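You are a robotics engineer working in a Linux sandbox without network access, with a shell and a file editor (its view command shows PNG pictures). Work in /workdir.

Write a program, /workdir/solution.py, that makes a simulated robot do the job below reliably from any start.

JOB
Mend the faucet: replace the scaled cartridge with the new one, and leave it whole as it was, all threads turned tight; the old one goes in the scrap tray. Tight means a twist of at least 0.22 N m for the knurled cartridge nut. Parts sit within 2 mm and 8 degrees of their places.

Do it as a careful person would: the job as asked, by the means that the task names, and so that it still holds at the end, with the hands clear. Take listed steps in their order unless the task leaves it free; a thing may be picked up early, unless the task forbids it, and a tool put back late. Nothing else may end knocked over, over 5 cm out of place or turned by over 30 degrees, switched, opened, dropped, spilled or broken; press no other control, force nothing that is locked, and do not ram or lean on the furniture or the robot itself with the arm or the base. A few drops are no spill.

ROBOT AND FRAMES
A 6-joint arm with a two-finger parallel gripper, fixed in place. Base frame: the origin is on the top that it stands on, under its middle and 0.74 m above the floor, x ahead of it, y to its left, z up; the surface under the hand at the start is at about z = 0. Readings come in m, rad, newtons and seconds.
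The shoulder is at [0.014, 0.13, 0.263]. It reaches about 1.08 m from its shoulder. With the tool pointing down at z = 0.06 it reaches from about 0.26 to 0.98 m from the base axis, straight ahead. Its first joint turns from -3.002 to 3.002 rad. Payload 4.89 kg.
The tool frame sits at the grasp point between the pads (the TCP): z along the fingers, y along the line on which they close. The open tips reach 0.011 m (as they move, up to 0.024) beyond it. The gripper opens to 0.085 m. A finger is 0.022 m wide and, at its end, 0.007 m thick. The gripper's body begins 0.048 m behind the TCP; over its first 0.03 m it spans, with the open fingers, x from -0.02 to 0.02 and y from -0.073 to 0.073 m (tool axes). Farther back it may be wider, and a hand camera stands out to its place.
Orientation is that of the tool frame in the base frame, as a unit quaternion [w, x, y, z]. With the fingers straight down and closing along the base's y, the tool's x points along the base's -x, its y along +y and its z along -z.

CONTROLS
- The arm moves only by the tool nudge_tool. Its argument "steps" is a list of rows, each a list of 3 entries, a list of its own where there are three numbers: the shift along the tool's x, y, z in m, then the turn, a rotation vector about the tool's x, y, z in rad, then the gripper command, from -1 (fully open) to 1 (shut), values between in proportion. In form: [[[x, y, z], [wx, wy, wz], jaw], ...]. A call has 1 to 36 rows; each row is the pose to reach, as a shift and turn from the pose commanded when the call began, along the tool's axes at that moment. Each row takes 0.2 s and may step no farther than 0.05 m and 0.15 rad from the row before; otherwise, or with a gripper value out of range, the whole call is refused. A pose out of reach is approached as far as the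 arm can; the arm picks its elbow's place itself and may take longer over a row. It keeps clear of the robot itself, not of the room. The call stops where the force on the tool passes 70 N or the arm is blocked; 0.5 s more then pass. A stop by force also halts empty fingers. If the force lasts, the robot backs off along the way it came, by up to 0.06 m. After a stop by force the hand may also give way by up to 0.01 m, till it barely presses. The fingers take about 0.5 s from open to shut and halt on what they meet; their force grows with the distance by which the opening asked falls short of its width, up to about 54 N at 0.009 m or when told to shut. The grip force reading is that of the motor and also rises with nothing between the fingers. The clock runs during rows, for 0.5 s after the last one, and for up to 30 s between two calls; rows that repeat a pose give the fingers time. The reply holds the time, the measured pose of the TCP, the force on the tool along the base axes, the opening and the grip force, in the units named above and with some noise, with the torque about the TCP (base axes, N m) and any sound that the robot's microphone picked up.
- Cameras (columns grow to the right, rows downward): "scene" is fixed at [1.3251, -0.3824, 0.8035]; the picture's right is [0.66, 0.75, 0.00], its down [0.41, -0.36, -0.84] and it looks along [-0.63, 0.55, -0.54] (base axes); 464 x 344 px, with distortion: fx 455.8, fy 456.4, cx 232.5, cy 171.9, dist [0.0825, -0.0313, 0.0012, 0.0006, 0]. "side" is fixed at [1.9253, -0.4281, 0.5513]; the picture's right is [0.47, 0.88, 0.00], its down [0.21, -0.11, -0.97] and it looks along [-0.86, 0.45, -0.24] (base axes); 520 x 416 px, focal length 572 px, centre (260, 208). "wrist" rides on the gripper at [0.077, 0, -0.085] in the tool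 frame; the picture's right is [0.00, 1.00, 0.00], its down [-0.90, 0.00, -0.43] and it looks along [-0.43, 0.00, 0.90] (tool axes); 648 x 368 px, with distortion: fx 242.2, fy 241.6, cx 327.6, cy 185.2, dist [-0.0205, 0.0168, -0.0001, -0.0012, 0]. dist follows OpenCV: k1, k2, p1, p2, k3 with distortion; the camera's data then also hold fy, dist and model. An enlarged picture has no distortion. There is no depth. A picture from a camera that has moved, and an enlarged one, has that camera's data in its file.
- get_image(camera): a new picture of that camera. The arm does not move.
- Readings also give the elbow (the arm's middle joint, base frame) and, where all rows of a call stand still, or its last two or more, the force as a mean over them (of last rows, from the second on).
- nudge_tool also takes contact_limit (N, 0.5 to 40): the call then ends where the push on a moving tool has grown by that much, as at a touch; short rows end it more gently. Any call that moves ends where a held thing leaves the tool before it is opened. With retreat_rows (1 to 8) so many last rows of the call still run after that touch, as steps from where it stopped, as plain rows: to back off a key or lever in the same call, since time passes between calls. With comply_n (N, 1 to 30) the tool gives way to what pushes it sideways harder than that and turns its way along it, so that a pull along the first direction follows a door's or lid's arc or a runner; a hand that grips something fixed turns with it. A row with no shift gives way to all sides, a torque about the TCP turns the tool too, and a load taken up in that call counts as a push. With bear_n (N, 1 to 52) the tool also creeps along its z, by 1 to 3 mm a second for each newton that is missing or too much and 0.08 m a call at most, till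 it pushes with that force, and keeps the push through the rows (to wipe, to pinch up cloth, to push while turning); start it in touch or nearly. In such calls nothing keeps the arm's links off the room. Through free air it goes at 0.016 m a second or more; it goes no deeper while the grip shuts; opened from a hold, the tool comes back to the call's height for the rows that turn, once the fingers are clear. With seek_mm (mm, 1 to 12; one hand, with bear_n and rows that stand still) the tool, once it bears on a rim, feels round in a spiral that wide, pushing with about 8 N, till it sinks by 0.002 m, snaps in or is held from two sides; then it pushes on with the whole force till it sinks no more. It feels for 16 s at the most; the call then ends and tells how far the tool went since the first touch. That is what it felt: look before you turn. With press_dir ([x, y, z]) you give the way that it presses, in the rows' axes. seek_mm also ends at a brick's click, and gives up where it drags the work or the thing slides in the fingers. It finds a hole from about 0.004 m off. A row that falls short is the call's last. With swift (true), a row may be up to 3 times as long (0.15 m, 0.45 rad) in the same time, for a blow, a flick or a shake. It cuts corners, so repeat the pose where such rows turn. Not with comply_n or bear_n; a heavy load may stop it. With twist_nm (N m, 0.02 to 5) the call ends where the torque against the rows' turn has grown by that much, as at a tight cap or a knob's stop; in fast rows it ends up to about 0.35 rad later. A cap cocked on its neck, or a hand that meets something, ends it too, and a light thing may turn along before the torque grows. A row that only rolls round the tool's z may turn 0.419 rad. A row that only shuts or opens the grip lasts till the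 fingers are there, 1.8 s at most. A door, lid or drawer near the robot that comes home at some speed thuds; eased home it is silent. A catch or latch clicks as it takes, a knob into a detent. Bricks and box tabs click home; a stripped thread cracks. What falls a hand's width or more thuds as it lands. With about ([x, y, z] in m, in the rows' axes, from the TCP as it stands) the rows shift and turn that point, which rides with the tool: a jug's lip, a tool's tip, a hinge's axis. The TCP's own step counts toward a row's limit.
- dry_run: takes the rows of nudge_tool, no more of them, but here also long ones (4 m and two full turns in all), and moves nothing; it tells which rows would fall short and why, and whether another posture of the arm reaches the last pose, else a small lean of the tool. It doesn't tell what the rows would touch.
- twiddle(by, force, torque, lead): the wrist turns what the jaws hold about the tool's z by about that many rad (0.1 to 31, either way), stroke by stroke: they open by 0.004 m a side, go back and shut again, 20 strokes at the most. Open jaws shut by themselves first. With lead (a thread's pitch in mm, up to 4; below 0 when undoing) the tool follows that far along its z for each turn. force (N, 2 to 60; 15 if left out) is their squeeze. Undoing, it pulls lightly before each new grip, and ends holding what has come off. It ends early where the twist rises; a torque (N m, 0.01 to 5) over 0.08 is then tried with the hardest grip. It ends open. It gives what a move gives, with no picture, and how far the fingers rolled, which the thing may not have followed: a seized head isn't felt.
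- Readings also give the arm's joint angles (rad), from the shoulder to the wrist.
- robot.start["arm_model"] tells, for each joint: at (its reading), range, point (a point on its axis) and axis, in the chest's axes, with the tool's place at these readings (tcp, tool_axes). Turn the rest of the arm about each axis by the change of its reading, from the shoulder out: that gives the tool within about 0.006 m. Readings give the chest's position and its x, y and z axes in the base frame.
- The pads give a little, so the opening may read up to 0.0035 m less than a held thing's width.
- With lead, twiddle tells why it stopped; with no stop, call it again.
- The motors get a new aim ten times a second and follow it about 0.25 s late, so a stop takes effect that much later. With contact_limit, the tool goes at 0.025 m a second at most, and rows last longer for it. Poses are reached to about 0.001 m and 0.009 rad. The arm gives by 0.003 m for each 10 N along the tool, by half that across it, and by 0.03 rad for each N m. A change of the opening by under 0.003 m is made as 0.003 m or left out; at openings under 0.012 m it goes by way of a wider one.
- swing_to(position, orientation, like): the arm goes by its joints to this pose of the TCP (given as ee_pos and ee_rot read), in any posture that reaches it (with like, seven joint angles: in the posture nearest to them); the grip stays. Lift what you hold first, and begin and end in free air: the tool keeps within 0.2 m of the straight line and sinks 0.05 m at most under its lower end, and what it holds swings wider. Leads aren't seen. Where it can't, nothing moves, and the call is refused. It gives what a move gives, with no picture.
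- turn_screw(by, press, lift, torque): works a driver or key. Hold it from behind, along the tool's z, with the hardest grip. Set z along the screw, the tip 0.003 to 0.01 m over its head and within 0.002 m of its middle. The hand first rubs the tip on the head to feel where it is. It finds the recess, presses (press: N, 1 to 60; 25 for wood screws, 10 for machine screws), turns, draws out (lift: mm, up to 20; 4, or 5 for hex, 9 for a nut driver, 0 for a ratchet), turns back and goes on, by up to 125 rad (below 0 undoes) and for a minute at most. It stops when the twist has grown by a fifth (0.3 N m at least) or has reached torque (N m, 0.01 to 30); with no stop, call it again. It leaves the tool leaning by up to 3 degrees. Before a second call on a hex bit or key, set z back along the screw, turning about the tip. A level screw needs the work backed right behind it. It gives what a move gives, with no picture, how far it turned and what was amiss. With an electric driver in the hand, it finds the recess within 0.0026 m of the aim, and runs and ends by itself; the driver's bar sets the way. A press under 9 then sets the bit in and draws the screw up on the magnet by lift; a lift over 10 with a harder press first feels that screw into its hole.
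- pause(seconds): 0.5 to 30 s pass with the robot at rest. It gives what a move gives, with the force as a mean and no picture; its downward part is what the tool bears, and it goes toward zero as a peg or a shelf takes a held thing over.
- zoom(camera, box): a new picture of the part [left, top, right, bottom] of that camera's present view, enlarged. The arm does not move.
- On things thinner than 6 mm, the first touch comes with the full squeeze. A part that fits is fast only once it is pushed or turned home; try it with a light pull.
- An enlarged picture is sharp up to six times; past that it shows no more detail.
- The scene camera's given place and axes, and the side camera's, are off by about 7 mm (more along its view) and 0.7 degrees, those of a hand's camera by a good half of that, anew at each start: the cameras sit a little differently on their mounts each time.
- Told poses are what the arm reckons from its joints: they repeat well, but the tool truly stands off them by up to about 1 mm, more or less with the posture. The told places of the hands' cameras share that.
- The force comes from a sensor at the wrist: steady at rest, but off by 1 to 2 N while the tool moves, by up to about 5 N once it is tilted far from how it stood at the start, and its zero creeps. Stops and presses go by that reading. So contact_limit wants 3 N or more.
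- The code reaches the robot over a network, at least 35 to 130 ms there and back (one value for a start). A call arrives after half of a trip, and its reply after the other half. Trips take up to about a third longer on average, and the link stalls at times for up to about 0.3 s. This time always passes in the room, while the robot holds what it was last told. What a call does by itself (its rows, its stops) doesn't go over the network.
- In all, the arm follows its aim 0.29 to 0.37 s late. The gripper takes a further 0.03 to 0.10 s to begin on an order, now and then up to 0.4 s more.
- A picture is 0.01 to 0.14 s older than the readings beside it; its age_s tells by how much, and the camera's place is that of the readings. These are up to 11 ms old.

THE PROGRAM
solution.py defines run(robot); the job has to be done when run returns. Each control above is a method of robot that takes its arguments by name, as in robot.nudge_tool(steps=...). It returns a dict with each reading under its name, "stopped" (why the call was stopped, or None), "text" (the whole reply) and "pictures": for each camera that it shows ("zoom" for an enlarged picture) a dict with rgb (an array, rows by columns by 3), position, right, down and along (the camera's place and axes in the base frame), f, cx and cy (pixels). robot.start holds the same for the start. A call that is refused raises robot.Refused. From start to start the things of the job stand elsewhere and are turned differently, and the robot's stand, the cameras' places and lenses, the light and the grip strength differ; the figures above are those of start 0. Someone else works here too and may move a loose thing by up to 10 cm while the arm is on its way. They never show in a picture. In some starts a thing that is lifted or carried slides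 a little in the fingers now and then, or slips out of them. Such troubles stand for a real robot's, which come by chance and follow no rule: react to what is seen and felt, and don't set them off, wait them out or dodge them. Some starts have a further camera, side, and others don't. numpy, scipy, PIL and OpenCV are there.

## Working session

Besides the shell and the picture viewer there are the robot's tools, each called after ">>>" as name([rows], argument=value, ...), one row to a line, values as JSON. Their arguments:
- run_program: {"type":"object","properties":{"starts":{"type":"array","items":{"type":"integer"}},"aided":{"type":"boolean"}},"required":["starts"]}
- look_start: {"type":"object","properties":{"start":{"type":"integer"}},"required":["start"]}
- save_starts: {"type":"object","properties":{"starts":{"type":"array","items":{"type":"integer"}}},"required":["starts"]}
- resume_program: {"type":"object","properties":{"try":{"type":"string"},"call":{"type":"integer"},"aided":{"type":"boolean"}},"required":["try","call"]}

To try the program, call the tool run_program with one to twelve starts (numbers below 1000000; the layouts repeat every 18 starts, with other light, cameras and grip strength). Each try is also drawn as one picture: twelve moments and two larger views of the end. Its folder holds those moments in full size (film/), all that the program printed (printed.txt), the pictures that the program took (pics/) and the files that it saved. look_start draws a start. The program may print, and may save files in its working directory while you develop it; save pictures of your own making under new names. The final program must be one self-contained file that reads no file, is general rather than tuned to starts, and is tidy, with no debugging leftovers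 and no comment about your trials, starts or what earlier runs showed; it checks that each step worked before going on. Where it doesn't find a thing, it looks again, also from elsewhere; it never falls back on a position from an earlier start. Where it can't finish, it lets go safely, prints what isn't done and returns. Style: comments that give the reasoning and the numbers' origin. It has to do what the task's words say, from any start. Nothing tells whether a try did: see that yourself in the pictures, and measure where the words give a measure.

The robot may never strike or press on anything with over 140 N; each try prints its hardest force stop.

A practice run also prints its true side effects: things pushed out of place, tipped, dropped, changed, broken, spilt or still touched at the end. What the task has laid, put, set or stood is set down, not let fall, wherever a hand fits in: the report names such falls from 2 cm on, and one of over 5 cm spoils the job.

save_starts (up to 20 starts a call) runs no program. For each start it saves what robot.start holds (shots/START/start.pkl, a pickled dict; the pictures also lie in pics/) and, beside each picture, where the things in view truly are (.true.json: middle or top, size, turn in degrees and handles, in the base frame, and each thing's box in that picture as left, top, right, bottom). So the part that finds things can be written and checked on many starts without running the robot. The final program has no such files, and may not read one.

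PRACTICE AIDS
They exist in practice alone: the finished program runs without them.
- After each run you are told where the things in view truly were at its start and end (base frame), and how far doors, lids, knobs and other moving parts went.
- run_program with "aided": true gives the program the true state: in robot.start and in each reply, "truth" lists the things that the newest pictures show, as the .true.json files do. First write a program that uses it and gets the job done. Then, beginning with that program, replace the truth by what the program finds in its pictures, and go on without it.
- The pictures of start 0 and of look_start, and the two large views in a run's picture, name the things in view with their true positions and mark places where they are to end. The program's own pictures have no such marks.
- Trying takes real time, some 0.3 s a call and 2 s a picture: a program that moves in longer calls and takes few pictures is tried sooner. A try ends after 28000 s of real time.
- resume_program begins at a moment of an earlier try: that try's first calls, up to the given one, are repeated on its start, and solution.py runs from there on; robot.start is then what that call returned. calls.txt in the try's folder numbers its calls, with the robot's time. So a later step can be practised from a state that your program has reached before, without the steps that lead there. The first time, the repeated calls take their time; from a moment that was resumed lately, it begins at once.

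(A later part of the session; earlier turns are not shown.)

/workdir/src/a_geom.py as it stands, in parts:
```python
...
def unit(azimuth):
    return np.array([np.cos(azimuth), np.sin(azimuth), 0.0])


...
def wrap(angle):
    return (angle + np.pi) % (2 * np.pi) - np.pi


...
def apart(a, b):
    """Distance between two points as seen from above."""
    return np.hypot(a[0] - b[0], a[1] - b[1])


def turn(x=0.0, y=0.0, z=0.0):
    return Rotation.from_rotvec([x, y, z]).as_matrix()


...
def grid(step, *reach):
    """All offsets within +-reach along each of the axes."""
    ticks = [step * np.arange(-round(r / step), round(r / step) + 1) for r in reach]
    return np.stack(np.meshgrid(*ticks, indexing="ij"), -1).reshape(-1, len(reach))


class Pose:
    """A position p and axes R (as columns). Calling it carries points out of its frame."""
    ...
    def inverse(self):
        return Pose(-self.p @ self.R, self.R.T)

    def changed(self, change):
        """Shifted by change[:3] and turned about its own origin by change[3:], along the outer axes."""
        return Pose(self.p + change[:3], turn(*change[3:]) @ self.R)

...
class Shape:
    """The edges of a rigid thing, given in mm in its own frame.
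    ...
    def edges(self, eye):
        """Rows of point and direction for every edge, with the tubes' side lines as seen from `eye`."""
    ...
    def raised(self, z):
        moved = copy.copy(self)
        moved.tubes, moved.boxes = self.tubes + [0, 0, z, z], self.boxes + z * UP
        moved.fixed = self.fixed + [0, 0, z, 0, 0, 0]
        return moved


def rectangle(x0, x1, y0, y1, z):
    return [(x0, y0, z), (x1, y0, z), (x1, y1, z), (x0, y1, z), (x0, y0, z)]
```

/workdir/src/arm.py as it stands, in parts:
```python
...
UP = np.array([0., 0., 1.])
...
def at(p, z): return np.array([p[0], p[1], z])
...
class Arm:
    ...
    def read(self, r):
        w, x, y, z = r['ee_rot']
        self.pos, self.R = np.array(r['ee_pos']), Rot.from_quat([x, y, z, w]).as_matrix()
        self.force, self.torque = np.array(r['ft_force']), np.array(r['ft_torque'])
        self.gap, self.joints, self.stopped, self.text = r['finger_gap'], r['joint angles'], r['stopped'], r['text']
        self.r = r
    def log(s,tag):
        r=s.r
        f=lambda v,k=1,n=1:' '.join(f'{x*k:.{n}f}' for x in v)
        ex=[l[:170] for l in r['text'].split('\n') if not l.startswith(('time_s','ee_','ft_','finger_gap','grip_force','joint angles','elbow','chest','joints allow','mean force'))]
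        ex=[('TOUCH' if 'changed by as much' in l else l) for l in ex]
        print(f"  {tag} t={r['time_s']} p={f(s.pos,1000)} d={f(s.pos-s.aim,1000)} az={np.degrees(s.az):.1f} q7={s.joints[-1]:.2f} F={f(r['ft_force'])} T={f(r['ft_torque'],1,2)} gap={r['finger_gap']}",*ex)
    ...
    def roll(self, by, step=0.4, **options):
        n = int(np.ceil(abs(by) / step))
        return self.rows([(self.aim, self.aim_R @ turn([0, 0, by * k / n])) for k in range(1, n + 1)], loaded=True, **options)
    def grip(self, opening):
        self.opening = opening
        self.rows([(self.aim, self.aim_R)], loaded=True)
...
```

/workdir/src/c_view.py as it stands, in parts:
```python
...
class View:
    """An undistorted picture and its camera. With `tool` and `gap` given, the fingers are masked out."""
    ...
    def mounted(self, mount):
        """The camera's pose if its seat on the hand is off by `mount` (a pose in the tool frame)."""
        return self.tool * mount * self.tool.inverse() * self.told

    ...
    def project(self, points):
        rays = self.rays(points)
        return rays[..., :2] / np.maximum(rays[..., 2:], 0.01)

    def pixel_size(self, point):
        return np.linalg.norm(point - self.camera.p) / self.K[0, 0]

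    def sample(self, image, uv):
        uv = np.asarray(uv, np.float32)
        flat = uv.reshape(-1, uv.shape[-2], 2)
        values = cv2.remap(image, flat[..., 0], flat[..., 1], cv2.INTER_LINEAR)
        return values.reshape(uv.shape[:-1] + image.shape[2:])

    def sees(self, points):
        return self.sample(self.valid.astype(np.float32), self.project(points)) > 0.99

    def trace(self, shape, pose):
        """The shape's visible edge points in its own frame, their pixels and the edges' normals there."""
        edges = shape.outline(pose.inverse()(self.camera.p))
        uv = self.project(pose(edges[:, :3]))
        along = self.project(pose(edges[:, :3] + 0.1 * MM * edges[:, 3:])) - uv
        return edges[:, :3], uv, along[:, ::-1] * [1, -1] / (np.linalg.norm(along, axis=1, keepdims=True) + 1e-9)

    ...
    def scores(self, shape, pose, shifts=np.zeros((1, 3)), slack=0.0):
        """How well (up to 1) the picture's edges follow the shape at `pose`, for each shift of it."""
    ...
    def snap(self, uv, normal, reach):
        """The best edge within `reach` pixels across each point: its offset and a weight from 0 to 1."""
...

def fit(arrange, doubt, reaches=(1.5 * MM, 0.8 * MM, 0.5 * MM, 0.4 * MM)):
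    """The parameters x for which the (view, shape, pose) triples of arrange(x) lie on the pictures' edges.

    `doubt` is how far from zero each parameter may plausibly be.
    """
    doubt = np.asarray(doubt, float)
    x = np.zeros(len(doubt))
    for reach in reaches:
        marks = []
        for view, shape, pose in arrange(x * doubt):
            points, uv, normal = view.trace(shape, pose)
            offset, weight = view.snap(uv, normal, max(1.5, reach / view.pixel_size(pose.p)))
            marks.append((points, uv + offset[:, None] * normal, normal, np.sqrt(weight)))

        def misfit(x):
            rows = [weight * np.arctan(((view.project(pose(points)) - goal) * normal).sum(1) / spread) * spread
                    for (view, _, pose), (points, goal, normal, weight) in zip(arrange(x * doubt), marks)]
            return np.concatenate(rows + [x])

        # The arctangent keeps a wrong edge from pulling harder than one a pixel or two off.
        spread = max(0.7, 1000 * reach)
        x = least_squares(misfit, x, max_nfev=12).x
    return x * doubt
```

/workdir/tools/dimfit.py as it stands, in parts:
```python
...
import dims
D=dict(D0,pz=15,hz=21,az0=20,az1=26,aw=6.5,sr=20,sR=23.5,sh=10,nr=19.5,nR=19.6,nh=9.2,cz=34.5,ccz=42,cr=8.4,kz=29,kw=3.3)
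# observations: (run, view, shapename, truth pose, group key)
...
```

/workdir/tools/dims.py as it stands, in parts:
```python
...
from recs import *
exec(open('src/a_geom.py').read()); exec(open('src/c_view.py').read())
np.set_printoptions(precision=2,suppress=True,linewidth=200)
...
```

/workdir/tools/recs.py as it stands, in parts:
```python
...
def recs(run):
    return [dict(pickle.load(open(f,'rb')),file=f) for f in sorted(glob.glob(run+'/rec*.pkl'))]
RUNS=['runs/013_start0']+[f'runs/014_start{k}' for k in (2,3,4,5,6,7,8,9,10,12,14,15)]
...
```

View /workdir/view/a.png

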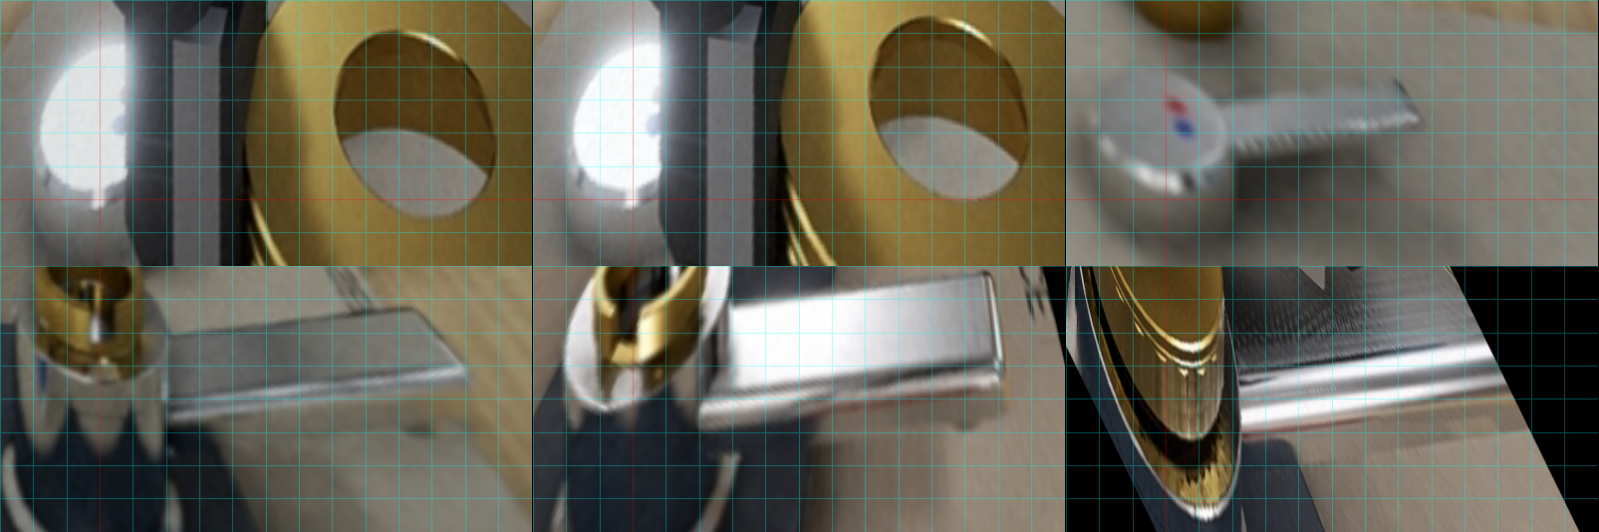

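```bash
cd /workdir; sed -i 's/D=dict(D0,pz=15,hz=21,/D=dict(D0,pz=15,hz=19.4,hr=19,hb=5,/' tools/dimfit.py; python3 tools/dimfit.py | grep pz | cut -c1-200
cat > src/b_parts.py <<'E'

# ---------------------------------------------------------------- the things of the job
# Sizes are in mm, measured on enlarged pictures from the wrist camera. A part's origin is the middle of its
# underside, its z the faucet's axis and its x the way the spout points when the part is in place.

BOARD_TOP, PLATE_TOP, TRAY_FLOOR, TRAY_RIM = 12 * MM, 27 * MM, 16 * MM, 34 * MM
BOARD_SIZE, PLATE_SIZE, TRAY_SIZE = (0.48, 0.28), (0.10, 0.13), (0.10, 0.08)

BOARD = Shape(paths=[rectangle(-240, 240, -140, 140, 0)], spacing=12)
PLATE = Shape(paths=[rectangle(-50, 50, -65, 65, 15)], spacing=5,
              boxes=[((-50, -65, 0), (50, 65, 15)), ((0, -14, 45), (115, 14, 64))])
BODY = PLATE + Shape(tubes=[(0, 23.5, 15, 75.5), (13.7, 16.1, 75.5, 89.6)],
                     rings=[(23.5, 75.5), (16.1, 89.6), (13.7, 89.6)])


class Part:
    """seat: its underside's height over the board when it is in place. hold: the TCP's height over its
    underside in an upright grip. waist: where it is gripped when it lies. width: the fingers' gap on it.
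    rough: a shape that doesn't depend on a turn about z. hue: (channel, channel, least log ratio) of its colour.
    """

    def __init__(self, name, shape, *, radius, height, seat, hold, waist, width, rough=None, hue=None):
        self.name, self.shape, self.rough, self.hue = name, shape, rough or shape, hue
        self.radius, self.height, self.seat = radius * MM, height * MM, seat * MM
        self.hold, self.waist, self.width = hold * MM, waist * MM, width * MM
        self.keyed = rough is not None

    def middle(self, pose):
        return pose([0, 0, self.height / 2])


def cartridge(name, hue):
    barrel = Shape(tubes=[(0, 12.4, 1, 34.2), (0, 8.4, 34.2, 42)], spacing=1.8,
                   rings=[(12.4, 2), (12.4, 11), (12.4, 34.2), (8.4, 34.2), (8.4, 42)])
    stem_and_key = Shape(boxes=[((-4, -4, 42), (4, 4, 57.5)), ((-3.3, 12, 13), (3.3, 15.7, 28.9))], spacing=1.5,
                         paths=[rectangle(-4, 4, -4, 4, 57.7), rectangle(-3.3, 3.3, 12.4, 15.7, 28.9)[1:]]
                         + [[(x, y, 42), (x, y, 57)] for x in (-4, 4) for y in (-4, 4)])
    round_stem = Shape(tubes=[(0, 4.6, 42, 57.7)], rings=[(4.6, 57.7)], spacing=1.8)
    # The tips reach 24 mm past the TCP, so at hold=67 they pinch the square stem just over the collar.
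    return Part(name, barrel + stem_and_key, rough=barrel + round_stem, hue=hue,
                radius=12.5, height=58, seat=66, hold=67, waist=21, width=8)


BLUE, BRASS = (2, 0, 0.45), (0, 2, 0.8)
OLD, NEW = cartridge("scaled cartridge", None), cartridge("new cartridge", BLUE)
NUT = Part("cartridge nut", Shape(tubes=[(9.2, 20.2, 0, 22.3)], rings=[(20.1, 22.3), (9.2, 23), (20.2, 0.2)]),
           hue=BRASS, radius=19.5, height=23, seat=81, hold=24.5, waist=11.5, width=39)
SLEEVE = Part("sleeve", Shape(tubes=[(10, 23.5, 0, 30)], boxes=[((-14, -14, 0), (14, 14, 32.9))],
                              rings=[(20, 33), (9.9, 33), (23.5, 0)]),
              radius=23, height=33, seat=76, hold=27, waist=16.5, width=46)
# The lever is gripped high: lower down the fingers would also pinch the wider sleeve under it.
LEVER = Part("lever", Shape(tubes=[(0, 21, 2, 17.5)], boxes=[((-13, -13, 2), (13, 13, 19.3)), ((15, -7, 14), (78, 7, 19))],
                            rings=[(19, 19.4), (3, 19.4, 6, 4), (3, 19.4, 6, -4), (21, 2)],
                            paths=[[(22, -6.5, 19.7), (77, -6.5, 24.7), (77, 6.5, 24.7), (22, 6.5, 19.7)]]),
             radius=21, height=19.4, seat=112, hold=25, waist=10, width=42)


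def faucet_shape(parts):
    return sum((part.shape.raised(part.seat) for part in parts), BODY)

E
cat > src/d_find.py <<'E'

def best_pose(views, shape, poses, shifts, slack):
    """The best of all poses and shifts, and its score."""
    table = np.array([np.mean([view.scores(shape, pose, shifts, slack) for view in views], 0) for pose in poses])
    which, shift = np.unravel_index(table.argmax(), table.shape)
    return poses[which] + shifts[shift], table[which, shift]


def polish(views, shape, pose, doubt, **options):
    """The pose fitted to the edges, and its score in the view that agrees least. Zeros in `doubt` stay fixed."""
    pose = pose.changed(fit(lambda x: [(view, shape, pose.changed(x)) for view in views], doubt, **options))
    return pose, min(view.scores(shape, pose)[0] for view in views)


def spun(pose, angles):
    return [pose * Pose(R=turn(z=angle)) for angle in angles]


def swung(pose, R, height):
    """The pose turned by R (outer axes) about the point at `height` on its own axis."""
    pivot = pose([0, 0, height])
    return Pose(pivot + R @ (pose.p - pivot), R @ pose.R)


ON_FLOOR = (3 * MM, 3 * MM, 0, 0, 0, 5 * DEG)
ANYHOW = (3 * MM, 3 * MM, 3 * MM, 8 * DEG, 8 * DEG, 8 * DEG)


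def find_standing(views, shape, pose, reach, turns=(0.0,)):
    """A thing that stands level within `reach` of `pose`: first on a coarse grid, then on a fine one."""
    pose, _ = best_pose(views, shape, spun(pose, turns), grid(1.2 * MM, reach, reach, 0), 0.8 * MM)
    pose, _ = best_pose(views, shape, [pose], grid(0.3 * MM, 1.5 * MM, 1.5 * MM, 0), 0)
    return polish(views, shape, pose, ON_FLOOR, reaches=(0.6 * MM, 0.4 * MM, 0.4 * MM))


def find_in_hand(view, part, shape, grip):
    """The part's pose in the tool frame, starting from `grip`.

    Flat pads leave it free to slide along the tool's x and z and to pitch about y, and little else.
    """
    tool = view.tool
    pose = tool * grip
    for slide, pitch, steps, slack in ((12 * MM, 15 * DEG, 5, 0.8 * MM), (2 * MM, 3 * DEG, 2, 0)):
        ticks = np.arange(-steps, steps + 1) / steps
        poses = [swung(pose, turn(*(a * pitch * tool.R[:, 1])), 0.7 * part.height) + b * slide * tool.R[:, 2]
                 for a in ticks for b in ticks]
        shifts = grid(slide / 16, slide, slide / 6, 0) @ tool.R.T
        pose, _ = best_pose([view], shape, poses, shifts, slack)
    held = tool.inverse() * pose
    change = fit(lambda x: [(view, shape, tool * held.changed(x))],
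                 (2 * MM, 1 * MM, 2 * MM, 0.3 * DEG, 3 * DEG, 3 * DEG), (0.8 * MM, 0.5 * MM, 0.4 * MM))
    held = held.changed(change)
    return held, view.scores(shape, tool * held)[0]


def top_view(view, centre, reach, z, step):
    """The picture laid onto the level plane at z: log colours, where they are valid, and the cells' places."""
    count = 2 * round(reach / step) + 1
    cells = (grid(step, reach, reach, 0) + at(centre, z)).reshape(count, count, 3).transpose(1, 0, 2)
    return np.log(view.sample(view.rgb, view.project(cells)) + 8), view.sees(cells), cells


def find_rectangles(view, centre, reach, z, step, size, colour, contrast):
    """Level rectangles of this size whose sides have the most contrast, as (score, pose), best first.

    `colour` weighs the log channels so that the sum is lower inside; `contrast` is a step that counts in full.
    """
    logs, seen, cells = top_view(view, centre, reach, z, step)
    feature = cv2.GaussianBlur(logs @ np.float32(colour), (0, 0), 0.8)
    n, half = len(feature), [round(side / 2 / step) for side in size]
    found = []
    for degrees in range(0, 180, 3):
        warp = cv2.getRotationMatrix2D(((n - 1) / 2, (n - 1) / 2), degrees, 1)
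        image, inside = (cv2.warpAffine(np.float32(a), warp, (n, n)) for a in (feature, seen))
        score = 0
        for axis, length, width in ((1, half[0], half[1]), (0, half[1], half[0])):
            rise = np.clip((np.roll(image, -2, axis) - np.roll(image, 2, axis)) / contrast, -1, 1)
            rise *= np.minimum(np.roll(inside, -3, axis), np.roll(inside, 3, axis)) > 0.99
            side = cv2.blur(rise, (1, 2 * width + 1) if axis else (2 * width + 1, 1), borderType=cv2.BORDER_CONSTANT)
            score = score + (np.roll(side, -length, axis) - np.roll(side, length, axis)) / 4
        row, column = np.unravel_index(score.argmax(), score.shape)
        offset = cv2.invertAffineTransform(warp) @ [column, row, 1] * step
        found.append((score[row, column], Pose(cells[0, 0] + at(offset, 0), turn(z=degrees * DEG))))
    distinct = []
    for score, pose in sorted(found, key=lambda item: -item[0]):
        if all(apart(pose.p, other.p) > min(size) / 2 for _, other in distinct):
            distinct.append((score, pose))
    return distinct


def find_boards(view, centre, reach):
    """The board is less yellow than the wooden top round it."""
    return find_rectangles(view, centre, reach, BOARD_TOP, 5 * MM, BOARD_SIZE, (1, 0, -1), 0.12)


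def find_plate(view, centre):
    """The faucet's slate plate is much darker than the board, and no redder: that tells it from the tray."""
    score, pose = find_rectangles(view, centre, 0.3, PLATE_TOP, 2 * MM, PLATE_SIZE, (1.5, -0.5, 0), 0.5)[0]
    return score, pose + (BOARD_TOP - PLATE_TOP) * UP


def find_tray(view, centre):
    return find_rectangles(view, centre, 0.35, TRAY_RIM, 2 * MM, TRAY_SIZE, (-1, 1, 0), 0.6)[0]

E
cat > tools/lib.py <<'E'
import sys,time; sys.path.insert(0,'/workdir/tools')
from recs import *
for f in('a_geom','b_parts','c_view','d_find'): exec(compile(open(f'/workdir/src/{f}.py').read(),f,'exec'))
np.set_printoptions(precision=2,suppress=True,linewidth=200)
CAM=np.array([.077,0,-.085])
def mount(x): R=turn(*x[3:6]); return Pose(CAM+x[:3]-R@CAM,R)
def truepose(t):
    n=t['name']; a=np.radians(t['yaw']-90); c=np.array(t['centre'])
    if 'body' in n: return Pose(at(c-.0325*unit(a),.012),turn(z=a))
    off={'mixer faucet lever':.0285*unit(a)}.get(n,.0015*unit(a+np.pi/2) if n.endswith('cartridge') else 0*c)
    return Pose(c-off-UP*t['size'][2]/2,turn(z=a))
PARTS={'mixer faucet lever':LEVER,'faucet sleeve':SLEEVE,'knurled cartridge nut':NUT,'scaled cartridge':OLD,'new cartridge':NEW}
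def draw(v,items,k=1):
    im=cv2.resize(v.rgb*(.55+.45*v.valid[...,None]),None,fx=k,fy=k,interpolation=cv2.INTER_CUBIC).clip(0,255).astype(np.uint8)
    for s,p in items:
        for u in v.trace(s,p)[1]:
            if np.abs(u).max()<3000: cv2.circle(im,tuple(np.round(((u+.5)*k-.5)*8).astype(int)),8,(0,255,0),-1,cv2.LINE_AA,3)
    return im
def crop(im,v,p,size,k=1):
    u=v.project(p)*k; h=int(size/v.pixel_size(p)/2*k); return cv2.getRectSubPix(im,(2*h,2*h),tuple(map(float,u)))
def mk(r,m=Pose()): return View(r['pic'],Pose(r['pos'],r['R']),m,r['gap'])
XD=pickle.load(open('/workdir/tools/dimfit.pkl','rb'))[1]
E
cat > tools/t1.py <<'E'
from lib import *
OUT={}
for run in RUNS:
    R=recs(run); T={}
    for r in R[:8]: T.update(r['truth'])
    B=np.array(T['beige work board']['centre']); F=truepose(T['mixer faucet body']); V=[mk(r) for r in R[:2]]; t0=time.time()
    bs=[find_boards(v,B+[.02,-.02,0],.36)[0] for v in V]; ps=[find_plate(v,B) for v in V]; ts=[find_tray(v,B) for v in V]
    f=lambda L,c,a,m:' '.join(f"{s:.2f}/{apart(p.p,c)*1e3:.0f}/{((p.azimuth/DEG-a+m/2)%m-m/2):.0f}" for s,p in L)
    print(run[5:],'B',f(bs,B,T['beige work board']['yaw'],180),'P',f(ps,F.p,F.azimuth/DEG,180),'T',f(ts,T['mixer scrap']['top'],T['mixer scrap']['yaw'],180),round(time.time()-t0,1))
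E
python3 tools/t1.py
```

```text
{'pz': 15.06, 'pr': 50.0, 'pw': 65.0, 'hr': 18.98, 'hz': 19.38, 'hb': 1.24, 'hR': 20.99, 'dr': 2.96, 'dx': 5.95, 'dy': 3.99, 'aw': 6.45, 'az0': 19.87, 'az1': 24.23, 'sr': 20.02, 'sz': 33.0, 'sb': 0.1,
013_start0 B 0.61/6/0 0.67/1/0 P 0.81/1/0 0.91/3/0 T 0.93/6/0 0.92/4/0 0.5
014_start2 B 0.60/3/-2 0.63/1/1 P 0.80/1/-1 0.74/2/-1 T 0.94/3/-1 0.94/3/-1 0.5
014_start3 B 0.60/10/2 0.76/5/2 P 0.82/4/1 0.78/4/1 T 0.73/4/2 0.98/4/-1 0.4
014_start4 B 0.70/5/-2 0.68/8/1 P 0.84/6/0 0.90/7/0 T 0.92/3/-1 0.92/9/-1 0.5
014_start5 B 0.70/10/0 0.69/3/0 P 0.81/11/1 0.74/8/1 T 0.97/10/0 0.97/10/0 0.5
014_start6 B 0.66/8/2 0.66/8/2 P 0.71/2/-2 0.78/2/-2 T 0.96/1/-1 0.96/1/-1 0.5
014_start7 B 0.61/11/1 0.65/4/1 P 0.88/4/1 0.90/6/1 T 0.96/5/1 0.95/8/-2 0.5
014_start8 B 0.68/7/-1 0.63/5/-1 P 0.83/5/0 0.80/6/0 T 0.95/7/0 0.94/8/0 0.5
014_start9 B 0.59/8/-2 0.68/7/-2 P 0.92/7/0 0.83/4/0 T 0.94/11/0 0.61/2/0 0.4
014_start10 B 0.67/11/1 0.62/3/1 P 0.90/8/1 0.82/5/1 T 0.95/6/-2 0.67/8/-2 0.4
014_start12 B 0.68/6/1 0.71/6/1 P 0.88/4/1 0.82/2/1 T 0.96/4/1 0.96/4/-2 0.4
014_start14 B 0.67/1/0 0.69/4/0 P 0.88/3/-0 0.90/5/-0 T 0.93/10/1 0.94/4/1 0.4
014_start15 B 0.62/8/-1 0.62/4/-1 P 0.83/6/-2 0.77/3/-2 T 0.95/2/-2 0.96/5/1 0.4
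```

```bash
cd /workdir; sed -i 's/(21, 2)\]/(21, 1.2)]/; s/(0, 21, 2, 17.5)/(0, 21, 1.2, 17.5)/' src/b_parts.py; cat >> src/d_find.py <<'E'

def fit_mount(views, mount, shape, faucet, reaches):
    """Fits the camera's seat on the hand and the faucet's pose together to views from several sides."""
    def arrange(x):
        for view in views:
            view.camera = view.mounted(mount.changed(x[:6]))
        return [(view, shape, faucet.changed(x[6:])) for view in views]

    change = fit(arrange, (6 * MM,) * 3 + (0.5 * DEG,) * 3 + ON_FLOOR, reaches)
    arrange(change)
    return mount.changed(change[:6]), faucet.changed(change[6:])

E
cat > tools/t2.py <<'E'
from lib import *
OUT={}
FULL=faucet_shape([SLEEVE,LEVER])
for run in RUNS:
    R=recs(run); T={}
    for r in R[:8]: T.update(r['truth'])
    B=np.array(T['beige work board']['centre']); F=truepose(T['faucet sleeve']); V=[mk(r) for r in R[:2]]; t0=time.time()
    ps=[find_plate(v,B)[1] for v in V]
    d=(ps[1].p-ps[0].p)/2; m=Pose(V[0].tool.R.T@d); fa=ps[0]+d
    m,fa=fit_mount(V,m,PLATE,fa,np.array([6,4,3,2,2])*MM)
    ref=mount(XD[run])
    err=lambda m:np.r_[(m*ref.inverse())([0,0,.01])-[0,0,.01],(m*ref.inverse())([0,0,.06])-[0,0,.06]]*1e3
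    s=f"{run[5:]:12} wide {err(m)[:3].round(1)}"
    for k,i in enumerate((2,4,7,3,5)):
        v=mk(R[i],m); V.append(v)
        if k==0:
            sc=[best_pose(V,FULL,spun(fa,[a]),grid(.7*MM,.004,.004,0),.001)[1] for a in(0,np.pi)]; s+=f" dir {np.sort(sc).round(2)}"
            fa=spun(fa,[np.pi*np.argmax(sc)])[0]
        m,fa=fit_mount(V,m,FULL,fa,np.array([3,2,1,.6] if k<2 else [1.5,.8,.5,.4])*MM)
        if k in(2,4): s+=f" {k}: {err(m)[:3].round(1)}"
    print(s,(fa.p-F.p)[:2]*1e3,round(wrap(fa.azimuth-F.azimuth)/DEG,1),np.round([v.scores(FULL,fa)[0] for v in V],2),round(time.time()-t0,1))
    OUT[run]=(m.p,m.R,fa.p,fa.R)
pickle.dump(OUT,open('tools/mounts.pkl','wb'))
E
python3 tools/t2.py
```

```text
013_start0   wide [-2.2  2.   2.6] dir [0.31 0.57] 2: [ 0.1 -0.3 -0.1] 4: [ 0.1  0.  -0.1] [0.45 0.15] -0.4 [0.53 0.71 0.69 0.69 0.88 0.68 0.74] 1.9
014_start2   wide [-1.9 -0.7  3.3] dir [0.32 0.53] 2: [0.2 0.  1.1] 4: [ 0.2 -0.   1.1] [ 0.73 -0.43] -0.2 [0.6  0.58 0.72 0.76 0.89 0.59 0.74] 1.8
014_start3   wide [0.2 0.6 0.9] dir [0.31 0.59] 2: [-0.   0.1 -0.3] 4: [ 0.1 -0.1  0. ] [-0.76 -0.62] -0.3 [0.61 0.56 0.74 0.73 0.91 0.66 0.79] 1.9
014_start4   wide [-1.3  2.5 -1.1] dir [0.33 0.55] 2: [-1.7 -0.3 -1.3] 4: [-1.6  0.  -1.4] [-0.92  0.86] 0.2 [0.61 0.65 0.74 0.38 0.77 0.2  0.38] 1.9
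014_start5   wide [-0.8  1.   0.2] dir [0.37 0.64] 2: [ 0.4 -0.2 -0.3] 4: [ 0.3 -0.2 -0.4] [ 0.17 -0.67] -0.6 [0.7  0.73 0.74 0.7  0.88 0.67 0.7 ] 1.7
014_start6   wide [-0.2  0.3  2.9] dir [0.3  0.57] 2: [ 0.1 -0.1  0. ] 4: [ 0.1 -0.1 -0.2] [ 0.71 -0.49] -0.5 [0.54 0.55 0.69 0.75 0.91 0.67 0.73] 1.7
014_start7   wide [-0.9  1.4  1.7] dir [0.31 0.63] 2: [ 0.1 -0.1 -0.1] 4: [ 0.1 -0.  -0.1] [-0.07  0.78] 0.1 [0.76 0.59 0.74 0.71 0.93 0.71 0.76] 1.6
014_start8   wide [-1.5  1.8  2.9] dir [0.33 0.56] 2: [ 0.1 -0.  -0.4] 4: [ 0.1 -0.1 -0.1] [0.23 0.09] -0.5 [0.57 0.65 0.74 0.73 0.88 0.63 0.73] 1.6
014_start9   wide [-2.8 -0.7  3.6] dir [0.35 0.64] 2: [ 0.2 -0.1 -0.1] 4: [ 0.  -0.  -0.1] [ 0.02 -0.  ] -0.0 [0.69 0.72 0.74 0.72 0.91 0.68 0.75] 1.6
014_start10  wide [-3.   0.8  1.7] dir [0.33 0.59] 2: [-0.2  1.1 -0.4] 4: [0.  0.2 0.1] [0.2  0.86] 0.1 [0.57 0.62 0.75 0.66 0.92 0.68 0.64] 1.9
014_start12  wide [1.  0.6 1.9] dir [0.38 0.62] 2: [ 0.   0.2 -0.4] 4: [ 0.1  0.  -0.1] [-0.69  0.29] 0.1 [0.64 0.61 0.75 0.68 0.89 0.68 0.68] 1.8
014_start14  wide [-2.4  1.4  2. ] dir [0.29 0.55] 2: [-1.2  2.2 -0.9] 4: [-1.2  2.  -0.6] [-0.56 -1.3 ] -0.7 [0.67 0.56 0.32 0.57 0.29 0.2  0.39] 1.9
014_start15  wide [-0.1 -1.   3.5] dir [0.35 0.59] 2: [ 0.3 -0.2  1. ] 4: [ 0.3 -0.1  1. ] [ 0.52 -0.51] -0.4 [0.63 0.65 0.66 0.74 0.91 0.63 0.68] 1.7
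```

```bash
cd /workdir; python3 - <<'E'
s=open('src/c_view.py').read()
i=s.index('def fit(arrange')
s=s[:i]+'''def fit(arrange, doubt, reaches, sightings=None):
    """The parameters x for which the (view, shape, pose) triples of arrange(x) lie on the pictures' edges.

    `doubt` is how far from zero each parameter may plausibly be. Each round looks for edges within one of
    `reaches`; the first may start from `sightings`, the poses at which each shape was found on its own.
    """
    doubt = np.asarray(doubt, float)
    x = np.zeros(len(doubt))
    for reach in reaches:
        marks = []
        for k, (view, shape, pose) in enumerate(arrange(x * doubt)):
            points, uv, normal = view.trace(shape, sightings[k] if sightings else pose)
            offset, weight = view.snap(uv, normal, max(1.5, reach / view.pixel_size(pose.p)))
            marks.append((points, uv + offset[:, None] * normal, normal, np.sqrt(weight)))
        spread, sightings = 20.0 if sightings else max(0.7, reach / MM), None

        def misfit(x):
            # The arctangent keeps a wrong edge from pulling harder than one that is `spread` pixels off.
            rows = [weight * spread * np.arctan(((view.project(pose(points)) - goal) * normal).sum(1) / spread)
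                    for (view, _, pose), (points, goal, normal, weight) in zip(arrange(x * doubt), marks)]
            return np.concatenate(rows + [x])

        x = least_squares(misfit, x, max_nfev=20).x
    return x * doubt

'''
open('src/c_view.py','w').write(s)
s=open('src/d_find.py').read()
s=s.replace('''def polish(views, shape, pose, doubt, **options):''','''def polish(views, shape, pose, doubt, reaches=(0.6 * MM, 0.4 * MM, 0.4 * MM)):''').replace("doubt, **options))","doubt, reaches))").replace("ON_FLOOR, reaches=(0.6 * MM, 0.4 * MM, 0.4 * MM))","ON_FLOOR)")
i=s.index('def fit_mount')
s=s[:i]+'''def fit_mount(views, mount, faucet, shapes, sightings=None):
    """Fits the camera's seat on the hand and the faucet's pose together to views from several sides.

    The plate and the lever stand at different, known heights, which tells a tilt of the camera from a shift.
    """
    def arrange(x):
        for view in views:
            view.camera = view.mounted(mount.changed(x[:6]))
        return [(view, shape, faucet.changed(x[6:])) for view in views for shape in shapes]

    change = fit(arrange, (6 * MM,) * 3 + (0.5 * DEG,) * 3 + ON_FLOOR, np.array([1, 1, 0.6, 0.4]) * MM, sightings)
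    arrange(change)
    return mount.changed(change[:6]), faucet.changed(change[6:])


def calibrate(views, mount, faucet):
    """The camera's seat, the whole faucet's pose, and the score of the view that agrees least with them."""
    lever, whole = LEVER.shape.raised(LEVER.seat), faucet_shape([SLEEVE, LEVER])
    # The plate looks the same after half a turn; the lever's handle and dots don't.
    faucet = max(spun(faucet, (0, np.pi)),
                 key=lambda pose: sum(find_standing([view], lever, pose, 12 * MM)[1] for view in views))
    for reach in (14 * MM, 4 * MM):
        sightings = [find_standing([view], shape, faucet, reach, np.array([-2, 0, 2]) * DEG)[0]
                     for view in views for shape in (PLATE, lever)]
        mount, faucet = fit_mount(views, mount, faucet, (PLATE, lever), sightings)
    mount, faucet = fit_mount(views, mount, faucet, (whole,))
    return mount, faucet, min(view.scores(whole, faucet)[0] for view in views)

'''
open('src/d_find.py','w').write(s)
E
cat > tools/t2.py <<'E'
from lib import *
OUT={}
for run in RUNS:
    R=recs(run); T={}
    for r in R[:8]: T.update(r['truth'])
    B=np.array(T['beige work board']['centre']); F=truepose(T['faucet sleeve']); V=[mk(r) for r in R[:2]]; t0=time.time()
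    ps=[find_plate(v,B)[1] for v in V]
    d=(ps[1].p-ps[0].p)/2; fa0=ps[0]+d
    ref=mount(XD[run])
    err=lambda m:np.r_[(m*ref.inverse())([0,0,.01])-[0,0,.01]]*1e3
    s=f"{run[5:]:12}"
    for sub in((0,1,3,5,6,7),(2,3,4,5),(0,1,2,3,4,5,6,7)):
        m,fa,sc=calibrate([mk(R[i]) for i in sub],Pose(),fa0); s+=f" | {err(m).round(1)} {sc:.2f}"
    print(s,(fa.p-F.p)[:2]*1e3,round(wrap(fa.azimuth-F.azimuth)/DEG,1),round(time.time()-t0,1))
    OUT[run]=(m.p,m.R,fa.p,fa.R)
pickle.dump(OUT,open('tools/mounts.pkl','wb'))
E
python3 tools/t2.py
```

```text
013_start0   | [-0.   0.  -0.1] 0.55 | [ 0.1  0.2 -0.4] 0.68 | [ 0.   0.  -0.1] 0.53 [0.42 0.18] -0.5 6.9
014_start2   | [ 0.3 -0.1  1. ] 0.59 | [ 0.4 -0.   0.6] 0.59 | [ 0.2 -0.1  1. ] 0.58 [ 0.76 -0.43] -0.1 6.6
014_start3   | [ 0.1 -0.1  0.1] 0.56 | [ 0.2 -0.  -0.3] 0.68 | [-0.  -0.1  0.1] 0.59 [-0.78 -0.58] -0.3 7.5
014_start4   | [ 0.1 -0.  -0.2] 0.61 | [ 0.1  0.  -0.4] 0.67 | [ 0.  -0.  -0.2] 0.60 [0.19 0.37] 0.5 6.7
014_start5   | [ 0.1 -0.1 -0.2] 0.69 | [ 0.2 -0.1 -0.3] 0.68 | [ 0.1 -0.1 -0.2] 0.69 [ 0.15 -0.59] -0.1 6.3
014_start6   | [ 0.1 -0.1 -0.1] 0.54 | [ 0.2  0.  -0.4] 0.68 | [ 0.1 -0.  -0.1] 0.55 [ 0.74 -0.48] -0.5 6.7
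014_start7   | [ 0.1 -0.  -0.1] 0.60 | [ 0.   0.  -0.1] 0.71 | [ 0.   0.  -0.1] 0.59 [-0.06  0.8 ] 0.2 6.3
014_start8   | [ 0.  -0.1  0. ] 0.57 | [ 0.1 -0.1  0.1] 0.66 | [ 0.  -0.1 -0. ] 0.56 [0.19 0.11] -0.5 6.9
014_start9   | [ 0.1 -0.  -0.3] 0.67 | [ 0.1 -0.  -0.4] 0.68 | [ 0.  -0.1 -0.2] 0.68 [ 0.02 -0.01] -0.0 6.1
014_start10  | [ 0.1  0.  -0. ] 0.59 | [ 0.1  0.2 -0.3] 0.62 | [-0.1  0.1  0.1] 0.54 [0.29 0.68] -0.3 6.8
014_start12  | [ 0.  -0.1  0.1] 0.60 | [-0.  -0.   0.2] 0.69 | [ 0.  -0.   0.1] 0.61 [-0.66  0.28] 0.1 6.3
014_start14  | [ 0.1  0.  -0.1] 0.55 | [ 0.2  0.1 -0.3] 0.62 | [0.1 0.  0.1] 0.56 [-0.31 -0.55] -0.0 6.1
014_start15  | [ 0.  -0.1  1.2] 0.63 | [ 0.1 -0.1  1.1] 0.63 | [ 0.2 -0.1  1.1] 0.62 [ 0.6  -0.46] -0.4 6.4
```

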